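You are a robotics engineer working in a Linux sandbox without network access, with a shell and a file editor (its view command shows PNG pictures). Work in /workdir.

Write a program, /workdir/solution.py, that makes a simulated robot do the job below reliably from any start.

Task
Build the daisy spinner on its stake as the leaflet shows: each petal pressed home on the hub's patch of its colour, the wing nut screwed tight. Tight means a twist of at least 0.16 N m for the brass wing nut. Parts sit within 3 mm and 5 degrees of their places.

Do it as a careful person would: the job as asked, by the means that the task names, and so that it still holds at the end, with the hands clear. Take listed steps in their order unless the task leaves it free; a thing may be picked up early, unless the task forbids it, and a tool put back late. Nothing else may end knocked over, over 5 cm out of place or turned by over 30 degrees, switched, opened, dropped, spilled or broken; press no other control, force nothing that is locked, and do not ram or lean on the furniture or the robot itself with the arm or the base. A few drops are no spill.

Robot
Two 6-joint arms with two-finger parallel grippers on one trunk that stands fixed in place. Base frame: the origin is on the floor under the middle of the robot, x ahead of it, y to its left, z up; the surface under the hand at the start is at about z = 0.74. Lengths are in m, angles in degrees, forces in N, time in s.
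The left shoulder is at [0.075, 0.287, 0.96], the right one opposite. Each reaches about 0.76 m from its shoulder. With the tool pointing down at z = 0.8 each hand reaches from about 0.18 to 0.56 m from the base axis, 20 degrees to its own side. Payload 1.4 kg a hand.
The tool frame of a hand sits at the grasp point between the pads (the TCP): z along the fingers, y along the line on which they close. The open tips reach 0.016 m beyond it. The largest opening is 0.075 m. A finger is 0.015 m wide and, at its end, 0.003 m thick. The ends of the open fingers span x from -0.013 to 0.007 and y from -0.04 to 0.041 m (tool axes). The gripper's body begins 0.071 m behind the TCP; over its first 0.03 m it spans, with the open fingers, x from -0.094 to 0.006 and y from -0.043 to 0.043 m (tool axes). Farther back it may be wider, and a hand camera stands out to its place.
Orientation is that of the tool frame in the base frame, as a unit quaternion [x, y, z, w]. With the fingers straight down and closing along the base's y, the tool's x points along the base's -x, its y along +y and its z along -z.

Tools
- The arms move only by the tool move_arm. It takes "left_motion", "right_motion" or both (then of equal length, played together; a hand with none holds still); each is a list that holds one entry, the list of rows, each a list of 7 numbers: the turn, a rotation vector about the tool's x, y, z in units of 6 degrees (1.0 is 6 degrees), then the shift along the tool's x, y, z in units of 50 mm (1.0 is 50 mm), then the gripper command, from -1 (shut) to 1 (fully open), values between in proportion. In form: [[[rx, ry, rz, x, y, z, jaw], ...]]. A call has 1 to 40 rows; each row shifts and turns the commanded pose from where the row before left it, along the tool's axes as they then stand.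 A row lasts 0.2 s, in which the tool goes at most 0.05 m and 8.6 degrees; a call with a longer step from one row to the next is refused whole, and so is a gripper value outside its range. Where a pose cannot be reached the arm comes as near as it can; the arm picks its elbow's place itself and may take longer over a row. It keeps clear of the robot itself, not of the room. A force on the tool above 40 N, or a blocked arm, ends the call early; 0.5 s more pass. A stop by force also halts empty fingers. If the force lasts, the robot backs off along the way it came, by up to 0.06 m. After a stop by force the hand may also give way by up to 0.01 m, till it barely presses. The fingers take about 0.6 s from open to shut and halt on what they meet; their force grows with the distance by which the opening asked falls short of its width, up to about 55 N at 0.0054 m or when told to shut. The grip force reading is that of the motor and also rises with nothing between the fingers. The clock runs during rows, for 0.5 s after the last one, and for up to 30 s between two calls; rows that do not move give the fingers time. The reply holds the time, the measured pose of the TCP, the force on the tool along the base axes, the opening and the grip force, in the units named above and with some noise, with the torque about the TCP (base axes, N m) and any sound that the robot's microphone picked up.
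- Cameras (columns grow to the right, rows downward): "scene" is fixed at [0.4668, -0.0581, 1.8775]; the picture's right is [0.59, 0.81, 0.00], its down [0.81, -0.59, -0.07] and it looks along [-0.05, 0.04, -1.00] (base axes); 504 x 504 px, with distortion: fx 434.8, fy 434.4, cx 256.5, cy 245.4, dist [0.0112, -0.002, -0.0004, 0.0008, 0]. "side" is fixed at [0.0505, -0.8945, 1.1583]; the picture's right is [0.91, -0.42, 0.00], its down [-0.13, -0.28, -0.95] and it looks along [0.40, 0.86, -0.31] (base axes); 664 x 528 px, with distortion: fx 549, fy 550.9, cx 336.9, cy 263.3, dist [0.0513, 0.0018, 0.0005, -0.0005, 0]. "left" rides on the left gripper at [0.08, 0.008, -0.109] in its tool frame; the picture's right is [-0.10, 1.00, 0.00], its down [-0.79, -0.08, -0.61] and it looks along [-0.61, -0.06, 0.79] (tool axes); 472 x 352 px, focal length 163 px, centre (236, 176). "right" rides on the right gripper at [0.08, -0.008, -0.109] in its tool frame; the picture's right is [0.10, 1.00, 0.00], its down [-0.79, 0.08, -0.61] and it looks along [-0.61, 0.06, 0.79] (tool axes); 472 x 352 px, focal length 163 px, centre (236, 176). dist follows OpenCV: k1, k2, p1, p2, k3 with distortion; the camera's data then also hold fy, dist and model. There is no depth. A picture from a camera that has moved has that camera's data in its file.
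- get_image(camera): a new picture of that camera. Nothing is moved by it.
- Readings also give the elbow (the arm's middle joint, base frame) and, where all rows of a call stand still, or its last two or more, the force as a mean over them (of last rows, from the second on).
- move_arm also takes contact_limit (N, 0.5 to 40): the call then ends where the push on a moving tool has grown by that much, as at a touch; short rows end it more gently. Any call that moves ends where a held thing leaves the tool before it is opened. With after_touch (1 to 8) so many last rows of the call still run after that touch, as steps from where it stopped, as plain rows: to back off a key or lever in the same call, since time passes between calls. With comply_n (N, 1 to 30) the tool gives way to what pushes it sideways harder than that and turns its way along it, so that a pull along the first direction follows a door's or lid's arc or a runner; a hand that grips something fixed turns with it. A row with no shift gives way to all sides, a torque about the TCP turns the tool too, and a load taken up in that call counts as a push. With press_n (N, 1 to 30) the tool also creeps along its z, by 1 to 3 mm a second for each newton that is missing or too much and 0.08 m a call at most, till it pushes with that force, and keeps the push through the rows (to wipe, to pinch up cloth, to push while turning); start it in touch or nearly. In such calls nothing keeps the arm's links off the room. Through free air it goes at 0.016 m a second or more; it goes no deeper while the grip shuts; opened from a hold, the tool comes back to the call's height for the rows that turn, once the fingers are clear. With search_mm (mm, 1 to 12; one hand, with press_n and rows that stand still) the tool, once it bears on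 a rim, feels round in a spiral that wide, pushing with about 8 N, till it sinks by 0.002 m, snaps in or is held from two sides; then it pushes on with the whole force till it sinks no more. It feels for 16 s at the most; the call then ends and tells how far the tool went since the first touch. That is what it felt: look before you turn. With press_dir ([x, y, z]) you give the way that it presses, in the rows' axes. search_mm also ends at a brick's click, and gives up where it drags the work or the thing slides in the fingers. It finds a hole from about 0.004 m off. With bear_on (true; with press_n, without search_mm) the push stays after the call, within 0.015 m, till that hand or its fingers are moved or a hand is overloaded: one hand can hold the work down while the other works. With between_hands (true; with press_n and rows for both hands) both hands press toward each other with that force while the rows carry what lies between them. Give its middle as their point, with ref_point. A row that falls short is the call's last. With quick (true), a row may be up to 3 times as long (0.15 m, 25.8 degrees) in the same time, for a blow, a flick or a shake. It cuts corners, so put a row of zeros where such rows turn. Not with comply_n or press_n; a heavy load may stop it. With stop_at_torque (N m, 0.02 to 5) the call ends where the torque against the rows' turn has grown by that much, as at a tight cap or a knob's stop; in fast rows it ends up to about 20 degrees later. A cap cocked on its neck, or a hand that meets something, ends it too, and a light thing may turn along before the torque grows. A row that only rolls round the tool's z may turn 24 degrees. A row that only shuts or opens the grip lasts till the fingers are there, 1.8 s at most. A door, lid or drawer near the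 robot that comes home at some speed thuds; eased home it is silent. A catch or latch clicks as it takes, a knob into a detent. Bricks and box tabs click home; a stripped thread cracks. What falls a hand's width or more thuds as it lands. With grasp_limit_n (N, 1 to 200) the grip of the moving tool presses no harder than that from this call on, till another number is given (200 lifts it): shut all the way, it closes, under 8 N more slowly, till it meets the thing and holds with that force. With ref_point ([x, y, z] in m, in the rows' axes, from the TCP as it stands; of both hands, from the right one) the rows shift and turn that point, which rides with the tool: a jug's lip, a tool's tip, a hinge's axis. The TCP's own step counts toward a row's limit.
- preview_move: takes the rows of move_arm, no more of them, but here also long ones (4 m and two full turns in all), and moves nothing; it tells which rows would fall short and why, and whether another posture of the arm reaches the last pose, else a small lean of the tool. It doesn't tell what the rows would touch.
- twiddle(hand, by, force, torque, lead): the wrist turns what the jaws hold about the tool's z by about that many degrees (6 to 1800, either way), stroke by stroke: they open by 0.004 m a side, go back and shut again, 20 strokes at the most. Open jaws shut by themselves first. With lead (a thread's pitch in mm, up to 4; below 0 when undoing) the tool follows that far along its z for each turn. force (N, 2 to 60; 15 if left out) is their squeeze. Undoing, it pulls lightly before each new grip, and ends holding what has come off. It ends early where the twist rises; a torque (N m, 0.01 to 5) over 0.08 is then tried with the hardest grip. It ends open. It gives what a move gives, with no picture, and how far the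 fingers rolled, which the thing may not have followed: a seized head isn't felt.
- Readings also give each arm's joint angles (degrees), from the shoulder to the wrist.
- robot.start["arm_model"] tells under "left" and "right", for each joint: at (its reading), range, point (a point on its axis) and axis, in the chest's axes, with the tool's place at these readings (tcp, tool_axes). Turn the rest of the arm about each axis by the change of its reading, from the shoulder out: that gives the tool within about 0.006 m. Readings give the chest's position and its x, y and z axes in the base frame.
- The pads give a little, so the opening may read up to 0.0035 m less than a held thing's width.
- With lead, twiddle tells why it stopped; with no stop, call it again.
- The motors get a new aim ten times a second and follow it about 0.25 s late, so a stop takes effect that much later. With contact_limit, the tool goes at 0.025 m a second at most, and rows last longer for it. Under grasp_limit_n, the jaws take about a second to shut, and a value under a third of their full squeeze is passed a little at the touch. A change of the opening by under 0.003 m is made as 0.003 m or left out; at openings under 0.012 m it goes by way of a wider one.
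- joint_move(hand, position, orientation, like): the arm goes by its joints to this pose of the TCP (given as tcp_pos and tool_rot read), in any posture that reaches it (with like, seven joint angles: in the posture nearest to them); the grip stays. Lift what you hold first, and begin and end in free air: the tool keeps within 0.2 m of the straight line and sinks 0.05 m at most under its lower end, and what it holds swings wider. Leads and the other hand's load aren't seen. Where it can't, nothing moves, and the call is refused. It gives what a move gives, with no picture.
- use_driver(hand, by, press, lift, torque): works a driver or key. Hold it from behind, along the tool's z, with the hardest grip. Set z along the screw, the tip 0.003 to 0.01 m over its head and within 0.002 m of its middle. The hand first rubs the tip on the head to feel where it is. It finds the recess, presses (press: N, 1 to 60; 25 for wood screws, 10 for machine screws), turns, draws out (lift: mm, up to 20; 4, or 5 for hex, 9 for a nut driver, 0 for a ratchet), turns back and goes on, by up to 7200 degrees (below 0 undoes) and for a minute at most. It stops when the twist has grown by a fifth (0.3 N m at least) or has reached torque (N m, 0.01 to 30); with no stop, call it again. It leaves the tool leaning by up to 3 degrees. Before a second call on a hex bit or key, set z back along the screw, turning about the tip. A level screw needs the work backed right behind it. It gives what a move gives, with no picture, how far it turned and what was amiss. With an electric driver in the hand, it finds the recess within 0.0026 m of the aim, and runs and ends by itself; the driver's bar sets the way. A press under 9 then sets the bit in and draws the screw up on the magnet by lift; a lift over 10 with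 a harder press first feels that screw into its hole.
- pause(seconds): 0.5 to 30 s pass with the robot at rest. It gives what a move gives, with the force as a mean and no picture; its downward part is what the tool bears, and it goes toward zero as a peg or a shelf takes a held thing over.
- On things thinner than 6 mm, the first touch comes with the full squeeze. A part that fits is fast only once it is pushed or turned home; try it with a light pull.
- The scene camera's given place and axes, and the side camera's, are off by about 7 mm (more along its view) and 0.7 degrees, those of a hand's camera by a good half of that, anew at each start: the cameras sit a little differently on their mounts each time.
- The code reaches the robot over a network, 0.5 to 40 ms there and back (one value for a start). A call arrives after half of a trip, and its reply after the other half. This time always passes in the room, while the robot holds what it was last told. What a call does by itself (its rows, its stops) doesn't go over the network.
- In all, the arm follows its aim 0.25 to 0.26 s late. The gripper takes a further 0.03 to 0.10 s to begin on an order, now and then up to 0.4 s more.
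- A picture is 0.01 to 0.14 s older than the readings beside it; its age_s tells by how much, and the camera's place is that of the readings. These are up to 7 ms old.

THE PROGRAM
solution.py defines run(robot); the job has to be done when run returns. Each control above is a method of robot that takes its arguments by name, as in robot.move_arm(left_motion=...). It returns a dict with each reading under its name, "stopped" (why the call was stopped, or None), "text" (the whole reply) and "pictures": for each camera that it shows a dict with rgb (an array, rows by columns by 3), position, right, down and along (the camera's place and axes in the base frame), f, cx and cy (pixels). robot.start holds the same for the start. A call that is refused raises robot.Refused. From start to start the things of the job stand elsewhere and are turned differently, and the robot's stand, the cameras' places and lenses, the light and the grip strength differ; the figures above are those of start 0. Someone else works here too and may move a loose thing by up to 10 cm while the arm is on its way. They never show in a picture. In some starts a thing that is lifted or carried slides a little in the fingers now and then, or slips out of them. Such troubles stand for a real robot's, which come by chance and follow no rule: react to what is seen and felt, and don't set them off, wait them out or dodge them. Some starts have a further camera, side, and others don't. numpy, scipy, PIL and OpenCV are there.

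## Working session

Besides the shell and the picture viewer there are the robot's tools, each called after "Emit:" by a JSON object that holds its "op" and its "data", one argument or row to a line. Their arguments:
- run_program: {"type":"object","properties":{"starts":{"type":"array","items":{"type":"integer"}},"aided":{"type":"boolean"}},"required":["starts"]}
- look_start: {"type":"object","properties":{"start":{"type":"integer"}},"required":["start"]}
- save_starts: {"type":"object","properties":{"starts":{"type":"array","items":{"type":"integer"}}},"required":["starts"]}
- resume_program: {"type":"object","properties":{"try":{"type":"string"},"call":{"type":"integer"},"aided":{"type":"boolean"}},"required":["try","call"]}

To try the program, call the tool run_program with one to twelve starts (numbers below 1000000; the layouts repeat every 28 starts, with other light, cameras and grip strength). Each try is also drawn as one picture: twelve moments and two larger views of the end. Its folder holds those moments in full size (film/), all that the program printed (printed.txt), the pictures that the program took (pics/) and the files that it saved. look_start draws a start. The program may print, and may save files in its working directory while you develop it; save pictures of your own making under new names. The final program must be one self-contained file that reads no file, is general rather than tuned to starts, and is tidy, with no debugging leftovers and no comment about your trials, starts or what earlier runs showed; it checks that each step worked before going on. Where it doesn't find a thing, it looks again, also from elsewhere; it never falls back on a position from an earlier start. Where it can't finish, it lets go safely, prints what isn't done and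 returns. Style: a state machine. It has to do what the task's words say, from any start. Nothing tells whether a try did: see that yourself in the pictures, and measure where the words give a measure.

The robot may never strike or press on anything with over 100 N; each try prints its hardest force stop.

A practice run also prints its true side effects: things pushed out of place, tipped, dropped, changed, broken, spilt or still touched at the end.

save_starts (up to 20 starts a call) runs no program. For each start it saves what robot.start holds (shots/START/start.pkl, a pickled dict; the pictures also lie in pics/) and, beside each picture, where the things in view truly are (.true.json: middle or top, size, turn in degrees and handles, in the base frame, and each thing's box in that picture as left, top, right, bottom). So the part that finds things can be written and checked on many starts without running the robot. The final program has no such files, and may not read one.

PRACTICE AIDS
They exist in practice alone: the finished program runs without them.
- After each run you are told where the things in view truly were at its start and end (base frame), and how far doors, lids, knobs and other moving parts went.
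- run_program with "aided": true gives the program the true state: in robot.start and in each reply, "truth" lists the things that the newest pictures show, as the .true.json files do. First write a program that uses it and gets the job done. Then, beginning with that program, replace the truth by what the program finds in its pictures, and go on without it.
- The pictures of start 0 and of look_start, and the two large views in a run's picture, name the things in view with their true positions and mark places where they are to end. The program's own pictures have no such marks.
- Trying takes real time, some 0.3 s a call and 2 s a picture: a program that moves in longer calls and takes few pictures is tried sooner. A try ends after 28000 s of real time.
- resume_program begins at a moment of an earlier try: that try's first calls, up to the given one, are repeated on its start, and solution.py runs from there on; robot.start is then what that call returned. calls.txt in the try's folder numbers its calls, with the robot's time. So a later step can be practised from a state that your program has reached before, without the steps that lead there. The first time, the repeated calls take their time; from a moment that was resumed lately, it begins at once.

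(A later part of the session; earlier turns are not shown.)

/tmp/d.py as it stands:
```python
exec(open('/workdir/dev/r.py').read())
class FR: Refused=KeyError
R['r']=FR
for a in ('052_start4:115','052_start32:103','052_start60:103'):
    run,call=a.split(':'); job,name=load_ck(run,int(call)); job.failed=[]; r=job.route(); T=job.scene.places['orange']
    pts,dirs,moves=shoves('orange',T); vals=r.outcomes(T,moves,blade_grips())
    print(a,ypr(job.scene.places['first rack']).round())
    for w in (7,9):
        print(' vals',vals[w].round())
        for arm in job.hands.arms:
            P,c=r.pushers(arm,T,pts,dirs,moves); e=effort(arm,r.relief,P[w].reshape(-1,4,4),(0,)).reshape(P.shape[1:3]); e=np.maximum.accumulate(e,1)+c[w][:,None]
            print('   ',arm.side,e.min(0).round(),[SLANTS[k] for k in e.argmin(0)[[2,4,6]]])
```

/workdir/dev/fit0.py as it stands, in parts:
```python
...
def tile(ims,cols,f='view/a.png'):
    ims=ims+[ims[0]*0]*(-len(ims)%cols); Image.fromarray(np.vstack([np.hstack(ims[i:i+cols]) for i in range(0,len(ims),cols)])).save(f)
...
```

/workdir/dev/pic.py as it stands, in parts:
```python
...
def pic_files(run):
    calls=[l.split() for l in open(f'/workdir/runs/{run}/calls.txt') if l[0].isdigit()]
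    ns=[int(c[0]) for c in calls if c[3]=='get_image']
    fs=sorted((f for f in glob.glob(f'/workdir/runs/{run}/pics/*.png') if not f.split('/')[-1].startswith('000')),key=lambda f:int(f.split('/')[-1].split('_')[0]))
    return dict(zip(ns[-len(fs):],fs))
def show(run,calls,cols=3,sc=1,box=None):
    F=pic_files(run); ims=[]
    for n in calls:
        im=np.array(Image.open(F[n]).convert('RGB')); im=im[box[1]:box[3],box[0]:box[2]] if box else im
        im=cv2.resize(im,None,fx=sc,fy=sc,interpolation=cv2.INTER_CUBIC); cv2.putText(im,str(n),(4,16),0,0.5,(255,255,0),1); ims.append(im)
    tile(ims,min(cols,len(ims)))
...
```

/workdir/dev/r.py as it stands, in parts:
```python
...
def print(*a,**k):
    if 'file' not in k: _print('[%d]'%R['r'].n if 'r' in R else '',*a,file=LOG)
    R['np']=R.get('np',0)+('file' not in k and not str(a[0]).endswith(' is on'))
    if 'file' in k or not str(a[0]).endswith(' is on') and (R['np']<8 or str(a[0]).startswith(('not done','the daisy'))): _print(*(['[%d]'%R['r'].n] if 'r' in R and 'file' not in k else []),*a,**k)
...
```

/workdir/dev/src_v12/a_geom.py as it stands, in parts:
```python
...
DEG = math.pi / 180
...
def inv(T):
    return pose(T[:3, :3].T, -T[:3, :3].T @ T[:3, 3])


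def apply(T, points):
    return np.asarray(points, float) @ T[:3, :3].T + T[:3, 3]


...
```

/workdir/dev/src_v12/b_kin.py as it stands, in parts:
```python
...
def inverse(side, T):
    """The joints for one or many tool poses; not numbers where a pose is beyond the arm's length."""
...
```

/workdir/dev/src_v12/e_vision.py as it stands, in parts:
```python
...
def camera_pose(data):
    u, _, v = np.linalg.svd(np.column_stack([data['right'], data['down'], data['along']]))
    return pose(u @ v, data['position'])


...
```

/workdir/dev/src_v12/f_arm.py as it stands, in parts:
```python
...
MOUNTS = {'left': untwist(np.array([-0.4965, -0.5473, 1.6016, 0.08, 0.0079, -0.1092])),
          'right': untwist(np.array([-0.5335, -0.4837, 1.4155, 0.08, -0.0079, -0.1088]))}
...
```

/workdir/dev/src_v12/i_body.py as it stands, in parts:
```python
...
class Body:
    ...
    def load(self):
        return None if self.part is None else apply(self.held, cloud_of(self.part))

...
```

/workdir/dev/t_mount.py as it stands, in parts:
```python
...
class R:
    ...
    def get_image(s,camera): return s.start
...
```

Emit:
{"op": "run_program", "data": {
  "starts": [229,230,231,232,233,234,235,236,237,238]
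}}

```text
start 229: the program ran to its end; ended at 1169 s after 850 calls; force stops 0; side effects: none; picture: runs/073_start229/film.png
truly, at the start (base frame, m): spinner hub middle [0.376, 0.385, 0.752], turned -170.0 degrees; daisy centre middle [0.332, 0.004, 0.748], turned 20.0 degrees; red petal middle [0.386, 0.001, 0.75], turned 140.0 degrees; orange petal middle [0.61, 0.319, 0.771], turned -3.0 degrees; yellow petal middle [0.363, -0.247, 0.749], turned -10.0 degrees; green petal middle [0.505, 0.387, 0.771], turned -123.0 degrees; blue petal middle [0.615, 0.002, 0.748], turned 106.0 degrees; purple petal middle [0.556, 0.354, 0.771], turned 117.0 degrees; brass wing nut middle [0.558, 0.155, 0.748], turned -81.0 degrees; right petal rack middle [0.442, -0.155, 0.754], turned -101.0 degrees; spinner stake middle [0.458, 0.1, 0.787], turned -90.0 degrees; left petal rack middle [0.552, 0.346, 0.754], turned 57.0 degrees
truly, at the end (base frame, m): spinner hub middle [0.574, 0.1, 0.788], turned 8.0 degrees; daisy centre middle [0.574, 0.1, 0.808], turned 4.0 degrees; red petal middle [0.651, 0.11, 0.796], turned 7.0 degrees; orange petal middle [0.604, 0.171, 0.795], turned 8.0 degrees; yellow petal middle [0.525, 0.16, 0.795], turned 8.0 degrees; green petal middle [0.496, 0.089, 0.795], turned 8.0 degrees; blue petal middle [0.542, 0.029, 0.795], turned 6.0 degrees; purple petal middle [0.621, 0.039, 0.795], turned 7.0 degrees; brass wing nut middle [0.574, 0.1, 0.83], turned -31.0 degrees; left petal rack middle [0.546, 0.347, 0.754], turned 55.0 degrees
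the hub is on
the yellow is on
the orange is on
the red is on
the purple is on
the blue is on
the green is on
take: the centre is not where it was
the centre is on
the nut is on
the daisy spinner is built

start 230: the program ran to its end; ended at 1100 s after 799 calls; force stops 0; side effects: none; picture: runs/073_start230/film.png
truly, at the start (base frame, m): spinner hub middle [0.388, 0.053, 0.752], turned 1.0 degrees; daisy centre middle [0.534, -0.163, 0.748], turned 122.0 degrees; red petal middle [0.459, -0.336, 0.752], turned 40.0 degrees; orange petal middle [0.577, -0.014, 0.748], turned 158.0 degrees; yellow petal middle [0.373, -0.146, 0.748], turned -4.0 degrees; green petal middle [0.3, 0.211, 0.748], turned -83.0 degrees; blue petal middle [0.539, -0.176, 0.763], turned 72.0 degrees; purple petal middle [0.438, 0.258, 0.756], turned 143.0 degrees; brass wing nut middle [0.299, 0.058, 0.748], turned -136.0 degrees; right petal rack middle [0.335, -0.332, 0.754], turned -83.0 degrees; spinner stake middle [0.358, -0.05, 0.787], turned -90.0 degrees; left petal rack middle [0.419, 0.199, 0.754], turned 99.0 degrees
truly, at the end (base frame, m): spinner hub middle [0.467, -0.05, 0.788], turned 2.0 degrees; daisy centre middle [0.467, -0.05, 0.808], turned -146.0 degrees; red petal middle [0.545, -0.046, 0.795], turned 3.0 degrees; orange petal middle [0.503, 0.018, 0.795], turned 4.0 degrees; yellow petal middle [0.424, 0.014, 0.795], turned 3.0 degrees; green petal middle [0.389, -0.053, 0.795], turned 2.0 degrees; blue petal middle [0.43, -0.118, 0.795], turned 2.0 degrees; purple petal middle [0.509, -0.115, 0.795], turned 1.0 degrees; brass wing nut middle [0.467, -0.05, 0.83], turned 180.0 degrees; right petal rack middle [0.335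, -0.332, 0.754], turned -83.0 degrees
the hub is on
the yellow is on
the orange is on
the red is on
the purple is on
the blue is on
the green is on
the centre is on
the nut is on
the daisy spinner is built

start 231: the program ran to its end; ended at 1071 s after 740 calls; force stops 0; side effects: none; picture: runs/073_start231/film.png
truly, at the start (base frame, m): spinner hub middle [0.257, 0.066, 0.752], turned -114.0 degrees; daisy centre middle [0.483, -0.022, 0.748], turned -46.0 degrees; red petal middle [0.583, 0.104, 0.749], turned 2.0 degrees; orange petal middle [0.331, 0.36, 0.771], turned 74.0 degrees; yellow petal middle [0.477, 0.264, 0.748], turned -45.0 degrees; green petal middle [0.241, 0.273, 0.771], turned -46.0 degrees; blue petal middle [0.552, -0.216, 0.748], turned 129.0 degrees; purple petal middle [0.285, 0.315, 0.771], turned -166.0 degrees; brass wing nut middle [0.446, -0.176, 0.748], turned -5.0 degrees; spinner stake middle [0.394, 0.041, 0.787], turned -45.0 degrees; left petal rack middle [0.292, 0.31, 0.754], turned 134.0 degrees; right petal rack middle [0.622, -0.057, 0.754], turned -45.0 degrees; daisy spinner leaflet middle [0.691, 0.294, 0.873], turned -46.0 degrees
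truly, at the end (base frame, m): spinner hub middle [0.477, 0.123, 0.788], turned 39.0 degrees; daisy centre middle [0.477, 0.123, 0.808], turned -166.0 degrees; red petal middle [0.538, 0.171, 0.795], turned 38.0 degrees; orange petal middle [0.466, 0.199, 0.795], turned 40.0 degrees; yellow petal middle [0.404, 0.148, 0.795], turned 40.0 degrees; green petal middle [0.417, 0.073, 0.795], turned 39.0 degrees; blue petal middle [0.488, 0.046, 0.795], turned 39.0 degrees; purple petal middle [0.55, 0.096, 0.795], turned 39.0 degrees; brass wing nut middle [0.477, 0.123, 0.83], turned 90.0 degrees; clay pot middle [0.297, 0.764, 0.795], turned -45.0 degrees; left petal rack middle [0.288, 0.308, 0.754], turned 133.0 degrees
the hub is on
the yellow is on
the orange is on
the red is on
the purple is on
the blue is on
the green is on
the centre is on
carry: the right arm was stopped in row 5 (right hand): the held thing left the tool; the commanded pose is now the measured one
the nut is on
the daisy spinner is built

start 232: the program ran to its end; ended at 7792 s after 4323 calls; force stops 0; side effects: ds stake tipped; ds eye on the floor; ds petal blue is still touched; picture: runs/073_start232/film.png
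truly, at the start (base frame, m): spinner hub middle [0.35, 0.201, 0.752], turned -98.0 degrees; daisy centre middle [0.427, 0.002, 0.748], turned 167.0 degrees; red petal middle [0.394, -0.033, 0.748], turned 176.0 degrees; orange petal middle [0.674, 0.215, 0.748], turned -96.0 degrees; yellow petal middle [0.354, -0.222, 0.754], turned 57.0 degrees; green petal middle [0.361, 0.387, 0.751], turned -28.0 degrees; blue petal middle [0.581, -0.2, 0.75], turned -27.0 degrees; purple petal middle [0.497, 0.359, 0.771], turned 136.0 degrees; brass wing nut middle [0.668, 0.125, 0.748], turned -47.0 degrees; right petal rack middle [0.444, -0.164, 0.754], turned -74.0 degrees; spinner stake middle [0.457, 0.1, 0.787], turned -90.0 degrees; left petal rack middle [0.496, 0.35, 0.754], turned 76.0 degrees
truly, at the end (base frame, m): spinner hub middle [0.242, 0.276, 0.75], turned 111.0 degrees; daisy centre middle [0.64, 0.675, 0.011], turned 46.0 degrees; red petal middle [0.225, 0.303, 0.678], turned 111.0 degrees; orange petal middle [0.275, 0.245, 0.686], turned 110.0 degrees; yellow petal middle [0.287, 0.213, 0.758], turned 110.0 degrees; green petal middle [0.248, 0.24, 0.819], turned 109.0 degrees; blue petal middle [0.199, 0.298, 0.81], turned 110.0 degrees; purple petal middle [0.187, 0.33, 0.739], turned 111.0 degrees; brass wing nut middle [0.388, 0.447, 0.748], turned 30.0 degrees; spinner stake middle [0.324, 0.192, 0.748], turned -131.0 degrees; left petal rack middle [0.504, 0.335, 0.754], turned 84.0 degrees
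the hub is on
the yellow is on
the orange is on
the red is on
the purple is on
the blue is on
the green is on
build_on_axle: the centre jammed on the axle
carry: the left arm was stopped in row 9 (left hand): the held thing left the tool; the commanded pose is now the measured one
not done: not built in are centre, nut

start 233: the program ran to its end; ended at 1338 s after 931 calls; force stops 0; side effects: none; picture: runs/073_start233/film.png
truly, at the start (base frame, m): spinner hub middle [0.321, 0.382, 0.752], turned -47.0 degrees; daisy centre middle [0.617, 0.02, 0.748], turned -84.0 degrees; red petal middle [0.638, -0.017, 0.748], turned -122.0 degrees; orange petal middle [0.688, 0.379, 0.748], turned -180.0 degrees; yellow petal middle [0.542, 0.233, 0.748], turned 105.0 degrees; green petal middle [0.47, 0.453, 0.771], turned -101.0 degrees; blue petal middle [0.383, 0.013, 0.748], turned 128.0 degrees; purple petal middle [0.676, 0.234, 0.748], turned 16.0 degrees; brass wing nut middle [0.385, 0.28, 0.748], turned 0.0 degrees; spinner stake middle [0.457, 0.15, 0.787], turned -90.0 degrees; left petal rack middle [0.529, 0.432, 0.754], turned 79.0 degrees; right petal rack middle [0.48, -0.107, 0.754], turned -109.0 degrees
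truly, at the end (base frame, m): spinner hub middle [0.575, 0.15, 0.788], turned 1.0 degrees; daisy centre middle [0.575, 0.15, 0.808], turned -65.0 degrees; red petal middle [0.653, 0.152, 0.795], turned 2.0 degrees; orange petal middle [0.612, 0.218, 0.795], turned 3.0 degrees; yellow petal middle [0.533, 0.215, 0.795], turned 2.0 degrees; green petal middle [0.497, 0.149, 0.795], turned 0.0 degrees; blue petal middle [0.537, 0.083, 0.795], turned 2.0 degrees; purple petal middle [0.616, 0.085, 0.796], turned 1.0 degrees; brass wing nut middle [0.575, 0.15, 0.83], turned 165.0 degrees; left petal rack middle [0.528, 0.432, 0.754], turned 78.0 degrees
the hub is on
the yellow is on
the orange is on
the red is on
the purple is on
the blue is on
the green is on
the centre is on
carry: the left arm was stopped in row 4 (left hand): the held thing left the tool; the commanded pose is now the measured one
the nut is on
the daisy spinner is built

start 234: the program ran to its end; ended at 1201 s after 852 calls; force stops 0; side effects: none; picture: runs/073_start234/film.png
truly, at the start (base frame, m): spinner hub middle [0.241, 0.267, 0.752], turned 129.0 degrees; daisy centre middle [0.383, -0.062, 0.748], turned 4.0 degrees; red petal middle [0.593, 0.005, 0.748], turned -96.0 degrees; orange petal middle [0.585, 0.268, 0.748], turned 5.0 degrees; yellow petal middle [0.256, -0.15, 0.748], turned 105.0 degrees; green petal middle [0.389, 0.377, 0.75], turned 54.0 degrees; blue petal middle [0.447, -0.257, 0.763], turned 36.0 degrees; purple petal middle [0.459, 0.149, 0.748], turned 89.0 degrees; brass wing nut middle [0.511, -0.036, 0.748], turned -135.0 degrees; spinner stake middle [0.357, 0.05, 0.787], turned -90.0 degrees; right petal rack middle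 [0.459, -0.213, 0.754], turned -69.0 degrees; left petal rack middle [0.417, 0.272, 0.754], turned 92.0 degrees
truly, at the end (base frame, m): spinner hub middle [0.474, 0.05, 0.788], turned 5.0 degrees; daisy centre middle [0.474, 0.05, 0.808], turned -75.0 degrees; red petal middle [0.551, 0.058, 0.795], turned 6.0 degrees; orange petal middle [0.508, 0.119, 0.795], turned 5.0 degrees; yellow petal middle [0.428, 0.113, 0.795], turned 5.0 degrees; green petal middle [0.396, 0.042, 0.795], turned 7.0 degrees; blue petal middle [0.44, -0.019, 0.795], turned 4.0 degrees; purple petal middle [0.52, -0.012, 0.795], turned 6.0 degrees; brass wing nut middle [0.474, 0.05, 0.83], turned -135.0 degrees; left petal rack middle [0.417, 0.272, 0.754], turned 92.0 degrees
the hub is on
the yellow is on
the orange is on
the red is on
the purple is on
the blue is on
the green is on
the centre is on
the nut is on
the daisy spinner is built

start 235: the program ran to its end; ended at 1284 s after 912 calls; force stops 0; side effects: none; picture: runs/073_start235/film.png
truly, at the start (base frame, m): spinner hub middle [0.287, 0.107, 0.752], turned 136.0 degrees; daisy centre middle [0.277, -0.123, 0.748], turned 97.0 degrees; red petal middle [0.592, -0.019, 0.748], turned 101.0 degrees; orange petal middle [0.522, 0.256, 0.771], turned 25.0 degrees; yellow petal middle [0.238, -0.153, 0.749], turned -47.0 degrees; green petal middle [0.288, 0.262, 0.748], turned -129.0 degrees; blue petal middle [0.435, -0.093, 0.749], turned -155.0 degrees; purple petal middle [0.422, 0.095, 0.749], turned 178.0 degrees; brass wing nut middle [0.26, -0.302, 0.748], turned 49.0 degrees; right petal rack middle [0.45, -0.23, 0.754], turned -90.0 degrees; spinner stake middle [0.358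, 0.0, 0.787], turned -90.0 degrees; left petal rack middle [0.459, 0.253, 0.754], turned 85.0 degrees
truly, at the end (base frame, m): spinner hub middle [0.469, 0.0, 0.788], turned 0.0 degrees; daisy centre middle [0.469, 0.0, 0.808], turned 83.0 degrees; red petal middle [0.547, 0.001, 0.795], turned 1.0 degrees; orange petal middle [0.509, 0.067, 0.795], turned 0.0 degrees; yellow petal middle [0.429, 0.066, 0.795], turned 0.0 degrees; green petal middle [0.391, 0.0, 0.795], turned 0.0 degrees; blue petal middle [0.429, -0.066, 0.795], turned -1.0 degrees; purple petal middle [0.509, -0.066, 0.795], turned 0.0 degrees; brass wing nut middle [0.469, 0.0, 0.83], turned -180.0 degrees; left petal rack middle [0.459, 0.253, 0.754], turned 85.0 degrees
the hub is on
build_petal: the yellow petal did not snap home; it may be upside down
the yellow is on
the orange is on
the red is on
the purple is on
the blue is on
take: the left arm fell short
the green is on
the centre is on
the nut is on
the daisy spinner is built

start 236: the program ran to its end; ended at 1265 s after 900 calls; force stops 0; side effects: none; picture: runs/073_start236/film.png
truly, at the start (base frame, m): spinner hub middle [0.399, 0.327, 0.752], turned 101.0 degrees; daisy centre middle [0.305, -0.279, 0.748], turned 94.0 degrees; red petal middle [0.588, -0.065, 0.748], turned 75.0 degrees; orange petal middle [0.334, 0.145, 0.748], turned -141.0 degrees; yellow petal middle [0.406, -0.325, 0.754], turned -178.0 degrees; green petal middle [0.453, -0.085, 0.748], turned 141.0 degrees; blue petal middle [0.526, -0.342, 0.749], turned -46.0 degrees; purple petal middle [0.633, 0.127, 0.749], turned -1.0 degrees; brass wing nut middle [0.33, -0.097, 0.748], turned -179.0 degrees; right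 petal rack middle [0.486, -0.26, 0.754], turned -94.0 degrees; spinner stake middle [0.408, 0.0, 0.787], turned -90.0 degrees; left petal rack middle [0.509, 0.186, 0.754], turned 100.0 degrees
truly, at the end (base frame, m): spinner hub middle [0.52, 0.0, 0.788], turned 4.0 degrees; daisy centre middle [0.52, 0.0, 0.808], turned -172.0 degrees; red petal middle [0.597, 0.004, 0.795], turned 3.0 degrees; orange petal middle [0.554, 0.069, 0.795], turned 5.0 degrees; yellow petal middle [0.474, 0.063, 0.795], turned 5.0 degrees; green petal middle [0.442, -0.006, 0.795], turned 4.0 degrees; blue petal middle [0.484, -0.069, 0.795], turned 4.0 degrees; purple petal middle [0.563, -0.064, 0.795], turned 3.0 degrees; brass wing nut middle [0.52, 0.0, 0.83], turned -35.0 degrees
the hub is on
the yellow is on
the orange is on
the red is on
take: the left arm was stopped in row 6 (left hand): the held thing left the tool; the commanded pose is now the measured one
the purple is on
the blue is on
the green is on
the centre is on
the nut is on
the daisy spinner is built

start 237: the program ran to its end; ended at 1174 s after 814 calls; force stops 0; side effects: none; picture: runs/073_start237/film.png
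truly, at the start (base frame, m): spinner hub middle [0.595, 0.125, 0.752], turned -92.0 degrees; daisy centre middle [0.247, -0.085, 0.748], turned 26.0 degrees; red petal middle [0.296, -0.058, 0.75], turned -112.0 degrees; orange petal middle [0.278, 0.21, 0.748], turned -94.0 degrees; yellow petal middle [0.428, -0.206, 0.761], turned 176.0 degrees; green petal middle [0.421, 0.306, 0.771], turned -72.0 degrees; blue petal middle [0.6, -0.296, 0.748], turned 102.0 degrees; purple petal middle [0.479, 0.324, 0.771], turned 168.0 degrees; brass wing nut middle [0.434, 0.145, 0.748], turned 58.0 degrees; spinner stake middle [0.357, 0.05, 0.787], turned -90.0 degrees; right petal rack middle [0.505, -0.191, 0.754], turned -92.0 degrees; left petal rack middle [0.483, 0.316, 0.754], turned 108.0 degrees
truly, at the end (base frame, m): spinner hub middle [0.473, 0.05, 0.788], turned 2.0 degrees; daisy centre middle [0.473, 0.05, 0.808], turned -115.0 degrees; red petal middle [0.551, 0.052, 0.795], turned 1.0 degrees; orange petal middle [0.511, 0.117, 0.795], turned 2.0 degrees; yellow petal middle [0.43, 0.114, 0.795], turned 3.0 degrees; green petal middle [0.395, 0.048, 0.795], turned 2.0 degrees; blue petal middle [0.435, -0.017, 0.795], turned 1.0 degrees; purple petal middle [0.515, -0.015, 0.795], turned 2.0 degrees; brass wing nut middle [0.473, 0.05, 0.83], turned -165.0 degrees; left petal rack middle [0.481, 0.315, 0.754], turned 107.0 degrees
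the hub is on
the yellow is on
the orange is on
carry: the left arm was stopped in row 10 (left hand): the held thing left the tool; the commanded pose is now the measured one
the red is on
the purple is on
the blue is on
the green is on
the centre is on
carry: the left arm was stopped in row 18 (left hand): the held thing left the tool; the commanded pose is now the measured one
the nut is on
the daisy spinner is built

start 238: the program ran to its end; ended at 1460 s after 1035 calls; force stops 0; side effects: none; picture: runs/073_start238/film.png
truly, at the start (base frame, m): spinner hub middle [0.351, 0.3, 0.752], turned 54.0 degrees; daisy centre middle [0.365, -0.057, 0.748], turned -101.0 degrees; red petal middle [0.323, -0.069, 0.748], turned 116.0 degrees; orange petal middle [0.684, 0.106, 0.748], turned 165.0 degrees; yellow petal middle [0.399, -0.237, 0.76], turned -106.0 degrees; green petal middle [0.554, 0.404, 0.75], turned 108.0 degrees; blue petal middle [0.544, -0.267, 0.75], turned 77.0 degrees; purple petal middle [0.546, 0.143, 0.748], turned 67.0 degrees; brass wing nut middle [0.538, -0.077, 0.748], turned 49.0 degrees; right petal rack middle [0.413, -0.195, 0.754], turned -92.0 degrees; left petal rack middle [0.543, 0.305, 0.754], turned 101.0 degrees; spinner stake middle [0.458, 0.05, 0.787], turned -90.0 degrees
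truly, at the end (base frame, m): spinner hub middle [0.575, 0.05, 0.788], turned -163.0 degrees; daisy centre middle [0.575, 0.05, 0.808], turned -66.0 degrees; red petal middle [0.5, 0.027, 0.795], turned -163.0 degrees; orange petal middle [0.557, -0.025, 0.796], turned -162.0 degrees; yellow petal middle [0.631, -0.003, 0.795], turned -165.0 degrees; green petal middle [0.65, 0.072, 0.795], turned -164.0 degrees; blue petal middle [0.593, 0.125, 0.794], turned -163.0 degrees; purple petal middle [0.517, 0.102, 0.795], turned -163.0 degrees; brass wing nut middle [0.575, 0.05, 0.83], turned 164.0 degrees
the hub is on
the yellow is on
the orange is on
the red is on
the purple is on
the blue is on
the green is on
the centre is on
the nut is on
tighten: the centre was not seen where it should be
run_nut: the centre was not seen where it should be
run_nut: the centre was not seen where it should be
the daisy spinner is built
```

```bash
cd /workdir; cat runs/073_start232/printed.txt | tail -5; ls runs/073_start232/film; awk '$1+0>0' runs/073_start232/calls.txt | sed -n '560,760p' | awk '{printf "%s:%s:%s ",$1,$2,substr($4,1,3)}' | fold -w 200
```

```text
the blue is on
the green is on
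build_on_axle: the centre jammed on the axle
carry: the left arm was stopped in row 9 (left hand): the held thing left the tool; the commanded pose is now the measured one
not done: not built in are centre, nut
00_0s.png
01_4036s.png
02_5115s.png
03_5830s.png
04_6305s.png
05_6562s.png
06_6809s.png
07_7096s.png
08_7323s.png
09_7542s.png
10_7674s.png
11_7792s.png
560:696.2:mov 561:697.1:mov 562:698.0:mov 563:699.8:mov 564:700.8:mov 565:700.8:get 566:701.8:mov 567:702.8:mov 568:703.7:mov 569:704.6:mov 570:706.6:mov 571:707.5:mov 572:707.5:get 573:708.6:mov 574:
709.5:mov 575:710.5:mov 576:712.4:mov 577:712.4:get 578:712.6:pre 579:713.7:mov 580:713.7:get 581:713.8:pre 582:714.9:mov 583:715.0:pre 584:715.9:mov 585:717.1:mov 586:718.8:mov 587:718.9:get 588:719.
1:pre 589:720.7:mov 590:720.7:get 591:721.0:pre 592:722.1:mov 593:723.4:mov 594:724.4:mov 595:725.7:mov 596:729.0:mov 597:730.0:mov 598:731.7:mov 599:731.7:get 600:731.9:pre 601:737.3:mov 602:737.3:pr
e 603:743.1:mov 604:743.1:get 605:743.1:pre 606:746.7:mov 607:746.7:get 608:749.0:pre 609:752.6:mov 610:752.6:get 611:753.9:mov 612:754.0:get 613:755.7:mov 614:755.7:get 615:756.7:mov 616:758.4:mov 61
7:758.5:get 618:760.4:pre 619:765.8:mov 620:765.8:get 621:767.4:mov 622:769.1:mov 623:770.3:mov 624:772.0:mov 625:772.1:pre 626:775.3:mov 627:775.3:get 628:775.3:pre 629:779.1:mov 630:779.1:get 631:78
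0.0:pre 632:785.1:mov 633:785.1:pre 634:791.3:mov 635:791.3:get 636:792.7:mov 637:792.7:get 638:794.5:mov 639:794.5:get 640:795.5:mov 641:797.2:mov 642:797.2:get 643:797.4:pre 644:800.3:mov 645:800.3:
get 646:800.5:pre 647:803.4:mov 648:803.5:get 649:803.7:pre 650:805.4:mov 651:807.1:mov 652:807.1:get 653:808.1:mov 654:809.1:mov 655:810.8:mov 656:810.8:get 657:810.9:pre 658:812.0:mov 659:812.0:get 
660:812.2:pre 661:813.3:mov 662:813.3:pre 663:814.2:mov 664:815.1:mov 665:816.9:mov 666:816.9:get 667:817.2:pre 668:818.9:mov 669:819.0:get 670:819.2:pre 671:820.3:mov 672:821.8:mov 673:823.2:mov 674:
826.7:mov 675:827.6:mov 676:829.4:mov 677:829.4:get 678:829.6:pre 679:832.6:mov 680:832.6:get 681:832.6:pre 682:837.2:mov 683:837.2:get 684:838.0:pre 685:839.9:mov 686:839.9:get 687:841.3:mov 688:841.
3:get 689:843.1:mov 690:843.1:get 691:844.1:mov 692:845.9:mov 693:845.9:get 694:846.0:pre 695:852.1:mov 696:852.1:get 697:852.2:pre 698:854.3:mov 699:854.3:get 700:854.7:pre 701:856.0:mov 702:857.7:mo
v 703:857.8:get 704:858.7:mov 705:859.7:mov 706:861.6:mov 707:862.5:mov 708:862.5:get 709:863.6:mov 710:864.5:mov 711:865.4:mov 712:866.4:mov 713:868.1:mov 714:869.0:mov 715:869.0:get 716:870.0:mov 71
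7:872.0:mov 718:872.0:get 719:872.1:pre 720:873.2:mov 721:873.2:get 722:873.3:pre 723:874.4:mov 724:874.5:pre 725:875.4:mov 726:876.6:mov 727:878.4:mov 728:878.4:get 729:878.8:pre 730:882.5:mov 731:88
2.5:get 732:882.6:pre 733:888.3:mov 734:888.3:get 735:888.7:pre 736:893.4:mov 737:893.5:get 738:894.8:mov 739:894.8:get 740:896.6:mov 741:896.6:get 742:898.2:mov 743:899.9:mov 744:899.9:get 745:900.2:
pre 746:904.7:mov 747:904.7:get 748:904.8:pre 749:906.5:mov 750:906.5:get 751:906.9:pre 752:908.5:mov 753:909.8:mov 754:910.7:mov 755:911.6:mov 756:912.6:mov 757:914.8:mov 758:915.7:mov 759:916.9:mov 
760:917.9:mov 
```

View /workdir/runs/073_start232/film.png

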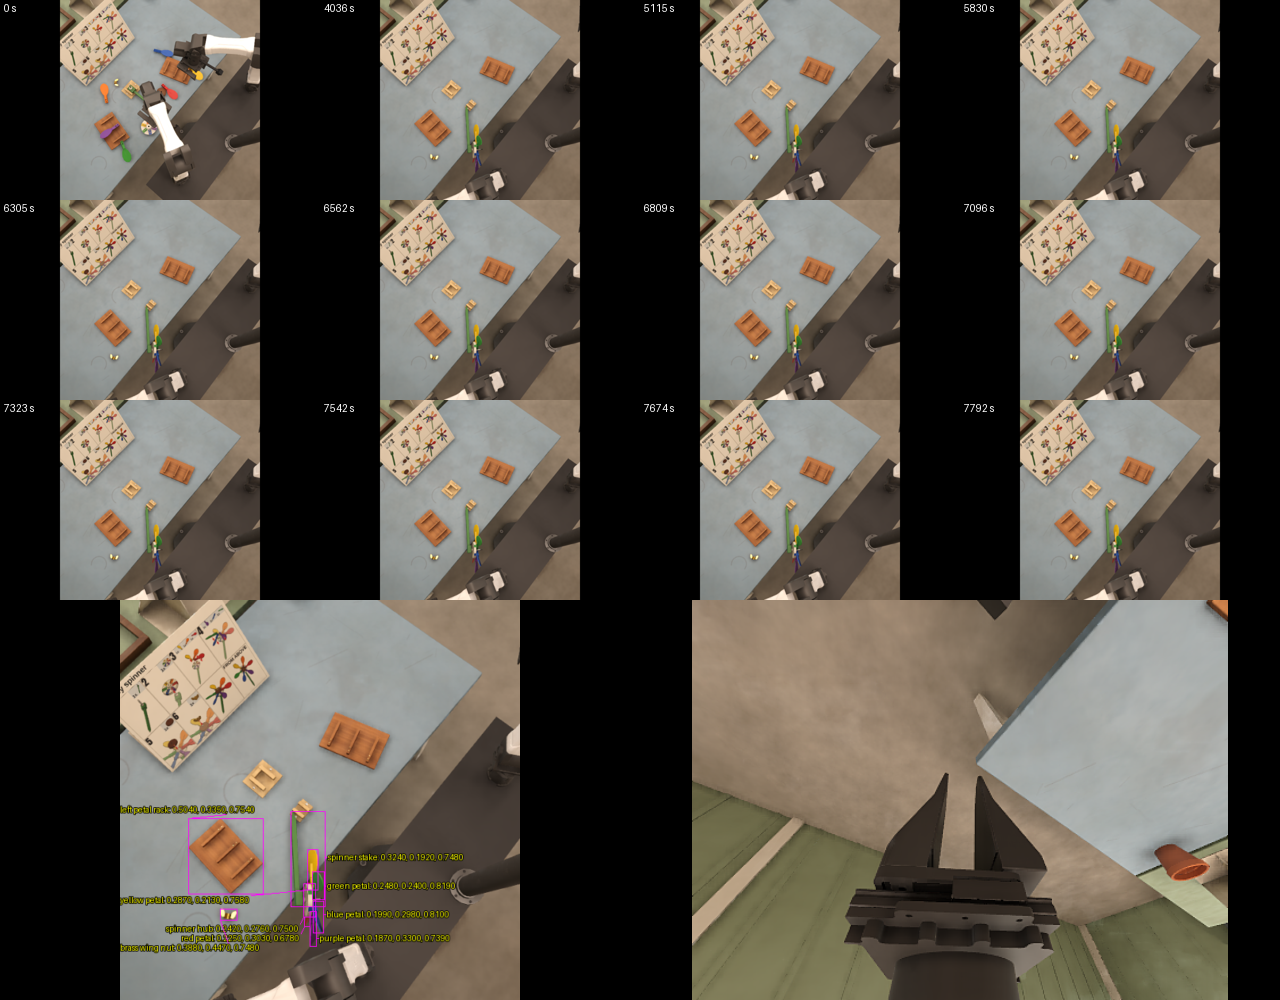

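```bash
cd /workdir && awk '$1+0>0' runs/073_start232/calls.txt | sed -n '760,900p' | awk '{printf "%s:%s:%s ",$1,$2,substr($4,1,1)}' | fold -w 200; echo; python3 - <<'EOF'
exec(open('/workdir/dev/r.py').read())
F=pic_files('073_start232'); print(len(F),[ (c,F[c].split('/')[-1][:-4]) for c in F if 728<c<900])
EOF
```

```text
760:917.9:m 761:918.8:m 762:919.8:m 763:921.5:m 764:922.4:m 765:923.3:m 766:924.7:m 767:925.6:m 768:926.5:m 769:928.2:m 770:929.2:m 771:930.1:m 772:931.0:m 773:932.0:m 774:932.9:m 775:934.4:m 776:935.
4:m 777:936.3:m 778:937.2:m 779:938.1:m 780:939.1:m 781:940.8:m 782:941.7:m 783:942.7:m 784:943.6:m 785:944.5:m 786:945.4:m 787:947.2:m 788:948.1:m 789:949.0:m 790:950.0:m 791:950.9:m 792:952.6:m 793:
953.7:m 794:956.2:m 795:957.6:m 796:958.9:m 797:960.5:p 798:965.2:m 799:965.3:g 800:967.1:p 801:972.6:m 802:972.6:g 803:974.5:p 804:980.0:m 805:980.0:g 806:982.3:p 807:987.6:m 808:987.6:g 809:989.2:p 
810:994.8:m 811:994.8:g 812:996.7:p 813:1002.3:m 814:1002.3:g 815:1004.5:p 816:1009.8:m 817:1009.8:g 818:1012.1:p 819:1014.0:m 820:1014.0:g 821:1016.2:p 822:1018.0:m 823:1018.0:g 824:1019.9:p 825:1025
.1:m 826:1025.1:g 827:1026.9:p 828:1029.2:m 829:1029.2:g 830:1031.0:p 831:1036.3:m 832:1036.3:g 833:1038.2:p 834:1043.1:m 835:1043.1:g 836:1045.2:p 837:1050.2:m 838:1050.2:g 839:1052.9:p 840:1057.6:m 
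841:1057.7:g 842:1059.6:p 843:1064.5:m 844:1064.5:g 845:1066.6:p 846:1068.5:m 847:1068.5:g 848:1070.9:p 849:1072.7:m 850:1072.7:g 851:1075.3:p 852:1080.1:m 853:1080.1:g 854:1082.0:p 855:1086.7:m 856:1
086.7:g 857:1089.3:p 858:1094.1:m 859:1094.1:g 860:1096.8:p 861:1098.9:m 862:1098.9:g 863:1101.8:p 864:1106.5:m 865:1106.5:g 866:1108.9:p 867:1113.8:m 868:1113.8:g 869:1117.1:p 870:1122.2:m 871:1122.2
:g 872:1124.4:p 873:1126.5:m 874:1126.5:g 875:1128.6:p 876:1130.7:m 877:1130.7:g 878:1133.0:p 879:1135.1:m 880:1135.1:g 881:1137.9:p 882:1139.6:m 883:1139.7:g 884:1141.7:p 885:1143.2:m 886:1143.2:g 88
7:1146.0:p 888:1148.2:m 889:1148.2:g 890:1150.4:p 891:1152.6:m 892:1152.6:g 893:1154.7:p 894:1156.9:m 895:1156.9:g 896:1158.6:p 897:1160.7:m 898:1160.8:g 899:1162.8:p 900:1164.9:m 
1274 [(731, '782_left'), (734, '785_left'), (737, '788_left'), (739, '790_left'), (741, '792_left'), (744, '795_left'), (747, '798_left'), (750, '801_left'), (799, '851_left'), (802, '855_left'), (805, '858_left'), (808, '861_left'), (811, '864_left'), (814, '867_left'), (817, '870_left'), (820, '873_left'), (823, '877_left'), (826, '880_left'), (829, '883_left'), (832, '886_left'), (835, '889_left'), (838, '892_left'), (841, '895_left'), (844, '898_left'), (847, '901_left'), (850, '905_left'), (853, '908_left'), (856, '911_left'), (859, '914_left'), (862, '917_left'), (865, '920_left'), (868, '923_left'), (871, '926_left'), (874, '929_left'), (877, '933_left'), (880, '936_left'), (883, '939_left'), (886, '942_left'), (889, '945_left'), (892, '948_left'), (895, '951_left'), (898, '954_left')]
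```

```bash
cd /workdir && sed -n '1,8p' runs/073_start232/calls.txt | cut -c1-200; ls runs/073_start232/pics | sed -n '/^79[0-9]_/,/^856_/p' | grep png | tr '\n' ' '; python3 - <<'EOF'
exec(open('/workdir/dev/r.py').read())
run='073_start232'
show(run,[741,744,747,750,799,802],3,1.3)
F=pic_files(run)
for c in (744,747,750,799):
    d=json.load(open(F[c][:-4]+'.json')); T=camera_pose(d)@inv(MOUNTS['left']); print(c,(inverse('left',T)/DEG).round(0),ypr(T).round(),'pitch %.0f'%(math.acos(-T[2,2])/DEG))
EOF
```

```text
1 0.1 s get_image
2 1.8 s joint_move
3 1.9 s get_image
4 3.6 s joint_move
5 3.6 s get_image
6 9.6 s preview_move
7 14.3 s move_arm
8 14.3 s get_image
790_left.png 792_left.png 795_left.png 798_left.png 801_left.png 851_left.png 855_left.png 858_left.png 861_left.png 864_left.png 867_left.png 870_left.png 873_left.png 877_left.png 880_left.png 883_left.png 886_left.png 889_left.png 892_left.png 895_left.png 898_left.png 901_left.png 905_left.png 908_left.png 911_left.png 914_left.png 917_left.png 920_left.png 923_left.png 926_left.png 929_left.png 933_left.png 936_left.png 939_left.png 942_left.png 945_left.png 948_left.png 951_left.png 954_left.png 957_left.png 960_left.png 963_left.png 966_left.png 969_left.png 972_left.png 976_left.png 979_left.png 982_left.png 985_left.png 988_left.png 991_left.png 994_left.png 997_left.png 744 [-19.  17.  37.  27. -26.  71.] [ 88.  27. 180. 342. 164. 809.] pitch 27
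747 [-28.  50. -31.  46.  -1.   2.] [150.  24. 179. 533.  54. 868.] pitch 24
750 [-15.  57. -43.  52.  -6.  14.] [150.  25. 179. 593. 154. 870.] pitch 25
799 [-14.  16.  36.  28.  24. -73.] [-119.   26. -177.  379.  250.  818.] pitch 26
```

View /workdir/view/a.png

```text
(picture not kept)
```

```bash
cd /workdir && python3 - <<'EOF'
import glob,re
per=[];tot=[];car=[];fin=[]
for f in sorted(glob.glob('/workdir/runs/06[0489]*/log.txt')):
    L=open(f).read()
    if 'the daisy spinner is built' not in L: continue
    parts=re.split(r'\] the \w+ is on',L); c=[p.count('\n== ') for p in parts]; per.append(max(c[:-1])); fin.append(c[-1]); tot.append(sum(c))
    st=re.findall(r'\n== \d+ \S+ \S+ (\w+)',L); run=m=0
    for s in st: run=run+1 if s=='carry' else 0; m=max(m,run)
    car.append(m)
print('steps per part',sorted(per)[-8:],'after nut',sorted(fin)[-5:],'total',sorted(tot)[-5:],'carry in a row',sorted(car)[-8:])
EOF
sed -n '33,47p' src/i_body.py; sed -n '/    def bare/,/^$/p' src/h_scene.py
```

```text
steps per part [35, 36, 39, 39, 45, 68, 91, 93] after nut [33, 33, 35, 37, 38] total [185, 203, 204, 236, 241] carry in a row [1, 1, 1, 1, 1, 2, 3, 3]
    def rise(self, height=HOVER):
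        """Lifts the hand straight up as far as it reaches, or else draws it up and back."""
        arm = self.arm
        for part in (1, 0.7, 0.4):
            goal = shift(z=part * height) @ arm.pose
            if arm.reaches(goal, -1):
                return arm.move(goal, 0.06)
        arm.follow(arm.arc(raised(arm.side, arm.joints, 0.6 * height, 0.002)), free=False)

    def get_clear(self):
        """Lifts the hand till there is room all round it and its load."""
        for _ in range(3):
            if self.relief().lack(self.arm.pose[None], (self.arm.width,), (PASSING,), self.load())[0, 0] > 0:
                self.rise(0.035)

    def bare(self, points, picture, fronts):
        """Whether nothing unknown lies on these points of the table; else notes that something does."""
        points = points[picture.shows(points, self.shapes() + fronts)]
        covered = points[sample(picture.share('vivid'), picture.project(points)[None])[0] > 0.5] if len(points) else []
        if len(covered) > 10:
            self.places['something'] = shift(*covered.mean(0))
        return len(covered) <= 10
```

```bash
cd /workdir && cat > solution.py <<'EOF'
import numpy as np
from scipy.spatial.transform import Rotation
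def run(robot):
    s = robot.start
    print(s['left_tcp_pos'], s['left_gripper_width'], s['left_wrist_force'])
    robot.get_image(camera='left')
    r = robot.move_arm(left_motion=[[[0, 0, 0, 0, 0, 0, 0.65]]])
    print(r['left_tcp_pos'], r['left_gripper_width'], r['left_wrist_force'])
    robot.get_image(camera='left')
    up = Rotation.from_quat(r['left_tool_rot']).inv().apply([0, 0, 0.2])
    r = robot.move_arm(left_motion=[[[0, 0, 0, *map(float, up), 0.65]] * 4])
    robot.get_image(camera='left')
    robot.get_image(camera='scene')
EOF
```

```text
(no output)
```

Emit:
{"op": "resume_program", "data": {
  "try": "073_start232",
  "call": 793,
  "aided": true
}}

```text
start 232: the program ran to its end; ended at 956 s after 6 calls; force stops 0; side effects: none; picture: runs/074_start232/film.png
truly, at the start (base frame, m): spinner hub middle [0.35, 0.201, 0.752], turned -98.0 degrees; daisy centre middle [0.427, 0.002, 0.748], turned 167.0 degrees; red petal middle [0.394, -0.033, 0.748], turned 176.0 degrees; orange petal middle [0.674, 0.215, 0.748], turned -96.0 degrees; yellow petal middle [0.354, -0.222, 0.754], turned 57.0 degrees; green petal middle [0.361, 0.387, 0.751], turned -28.0 degrees; blue petal middle [0.581, -0.2, 0.75], turned -27.0 degrees; purple petal middle [0.497, 0.359, 0.771], turned 136.0 degrees; brass wing nut middle [0.668, 0.125, 0.748], turned -47.0 degrees; right petal rack middle [0.444, -0.164, 0.754], turned -74.0 degrees; spinner stake middle [0.457, 0.1, 0.787], turned -90.0 degrees; left petal rack middle [0.496, 0.35, 0.754], turned 76.0 degrees
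truly, at the end (base frame, m): spinner hub middle [0.569, 0.1, 0.788], turned -10.0 degrees; daisy centre middle [0.569, 0.1, 0.808], turned -163.0 degrees; red petal middle [0.646, 0.087, 0.795], turned -10.0 degrees; orange petal middle [0.619, 0.159, 0.795], turned -9.0 degrees; yellow petal middle [0.541, 0.172, 0.795], turned -9.0 degrees; green petal middle [0.492, 0.112, 0.795], turned -8.0 degrees; blue petal middle [0.519, 0.041, 0.795], turned -9.0 degrees; purple petal middle [0.597, 0.028, 0.795], turned -10.0 degrees; brass wing nut middle [0.388, 0.447, 0.748], turned 30.0 degrees; spinner stake middle [0.452, 0.101, 0.787], turned -90.0 degrees; left petal rack middle [0.495, 0.35, 0.754], turned 76.0 degrees; right petal rack middle [0.444, -0.165, 0.754], turned -75.0 degrees; daisy spinner leaflet middle [0.882, 0.044, 0.873], turned -91.0 degrees
[0.5621, 0.1023, 0.8249] 0.0533 [-1.9, 0.9, 2.5]
[0.5633, 0.1018, 0.82] 0.0622 [-0.8, 0.5, 0.2]
```

```bash
cd /workdir && cp dev/solution_v12.py solution.py; python3 - <<'EOF'
exec(open('/workdir/dev/r.py').read())
fs=sorted(glob.glob('/workdir/runs/074_start232/pics/*left.png'),key=lambda f:int(f.split('/')[-1].split('_')[0]))[-3:]; print(fs)
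tile([cv2.resize(np.array(Image.open(f).convert('RGB'))[40:230,140:340],None,fx=3,fy=3,interpolation=cv2.INTER_CUBIC) for f in fs],3)
EOF
```

```text
['/workdir/runs/074_start232/pics/847_left.png', '/workdir/runs/074_start232/pics/849_left.png', '/workdir/runs/074_start232/pics/851_left.png']
```

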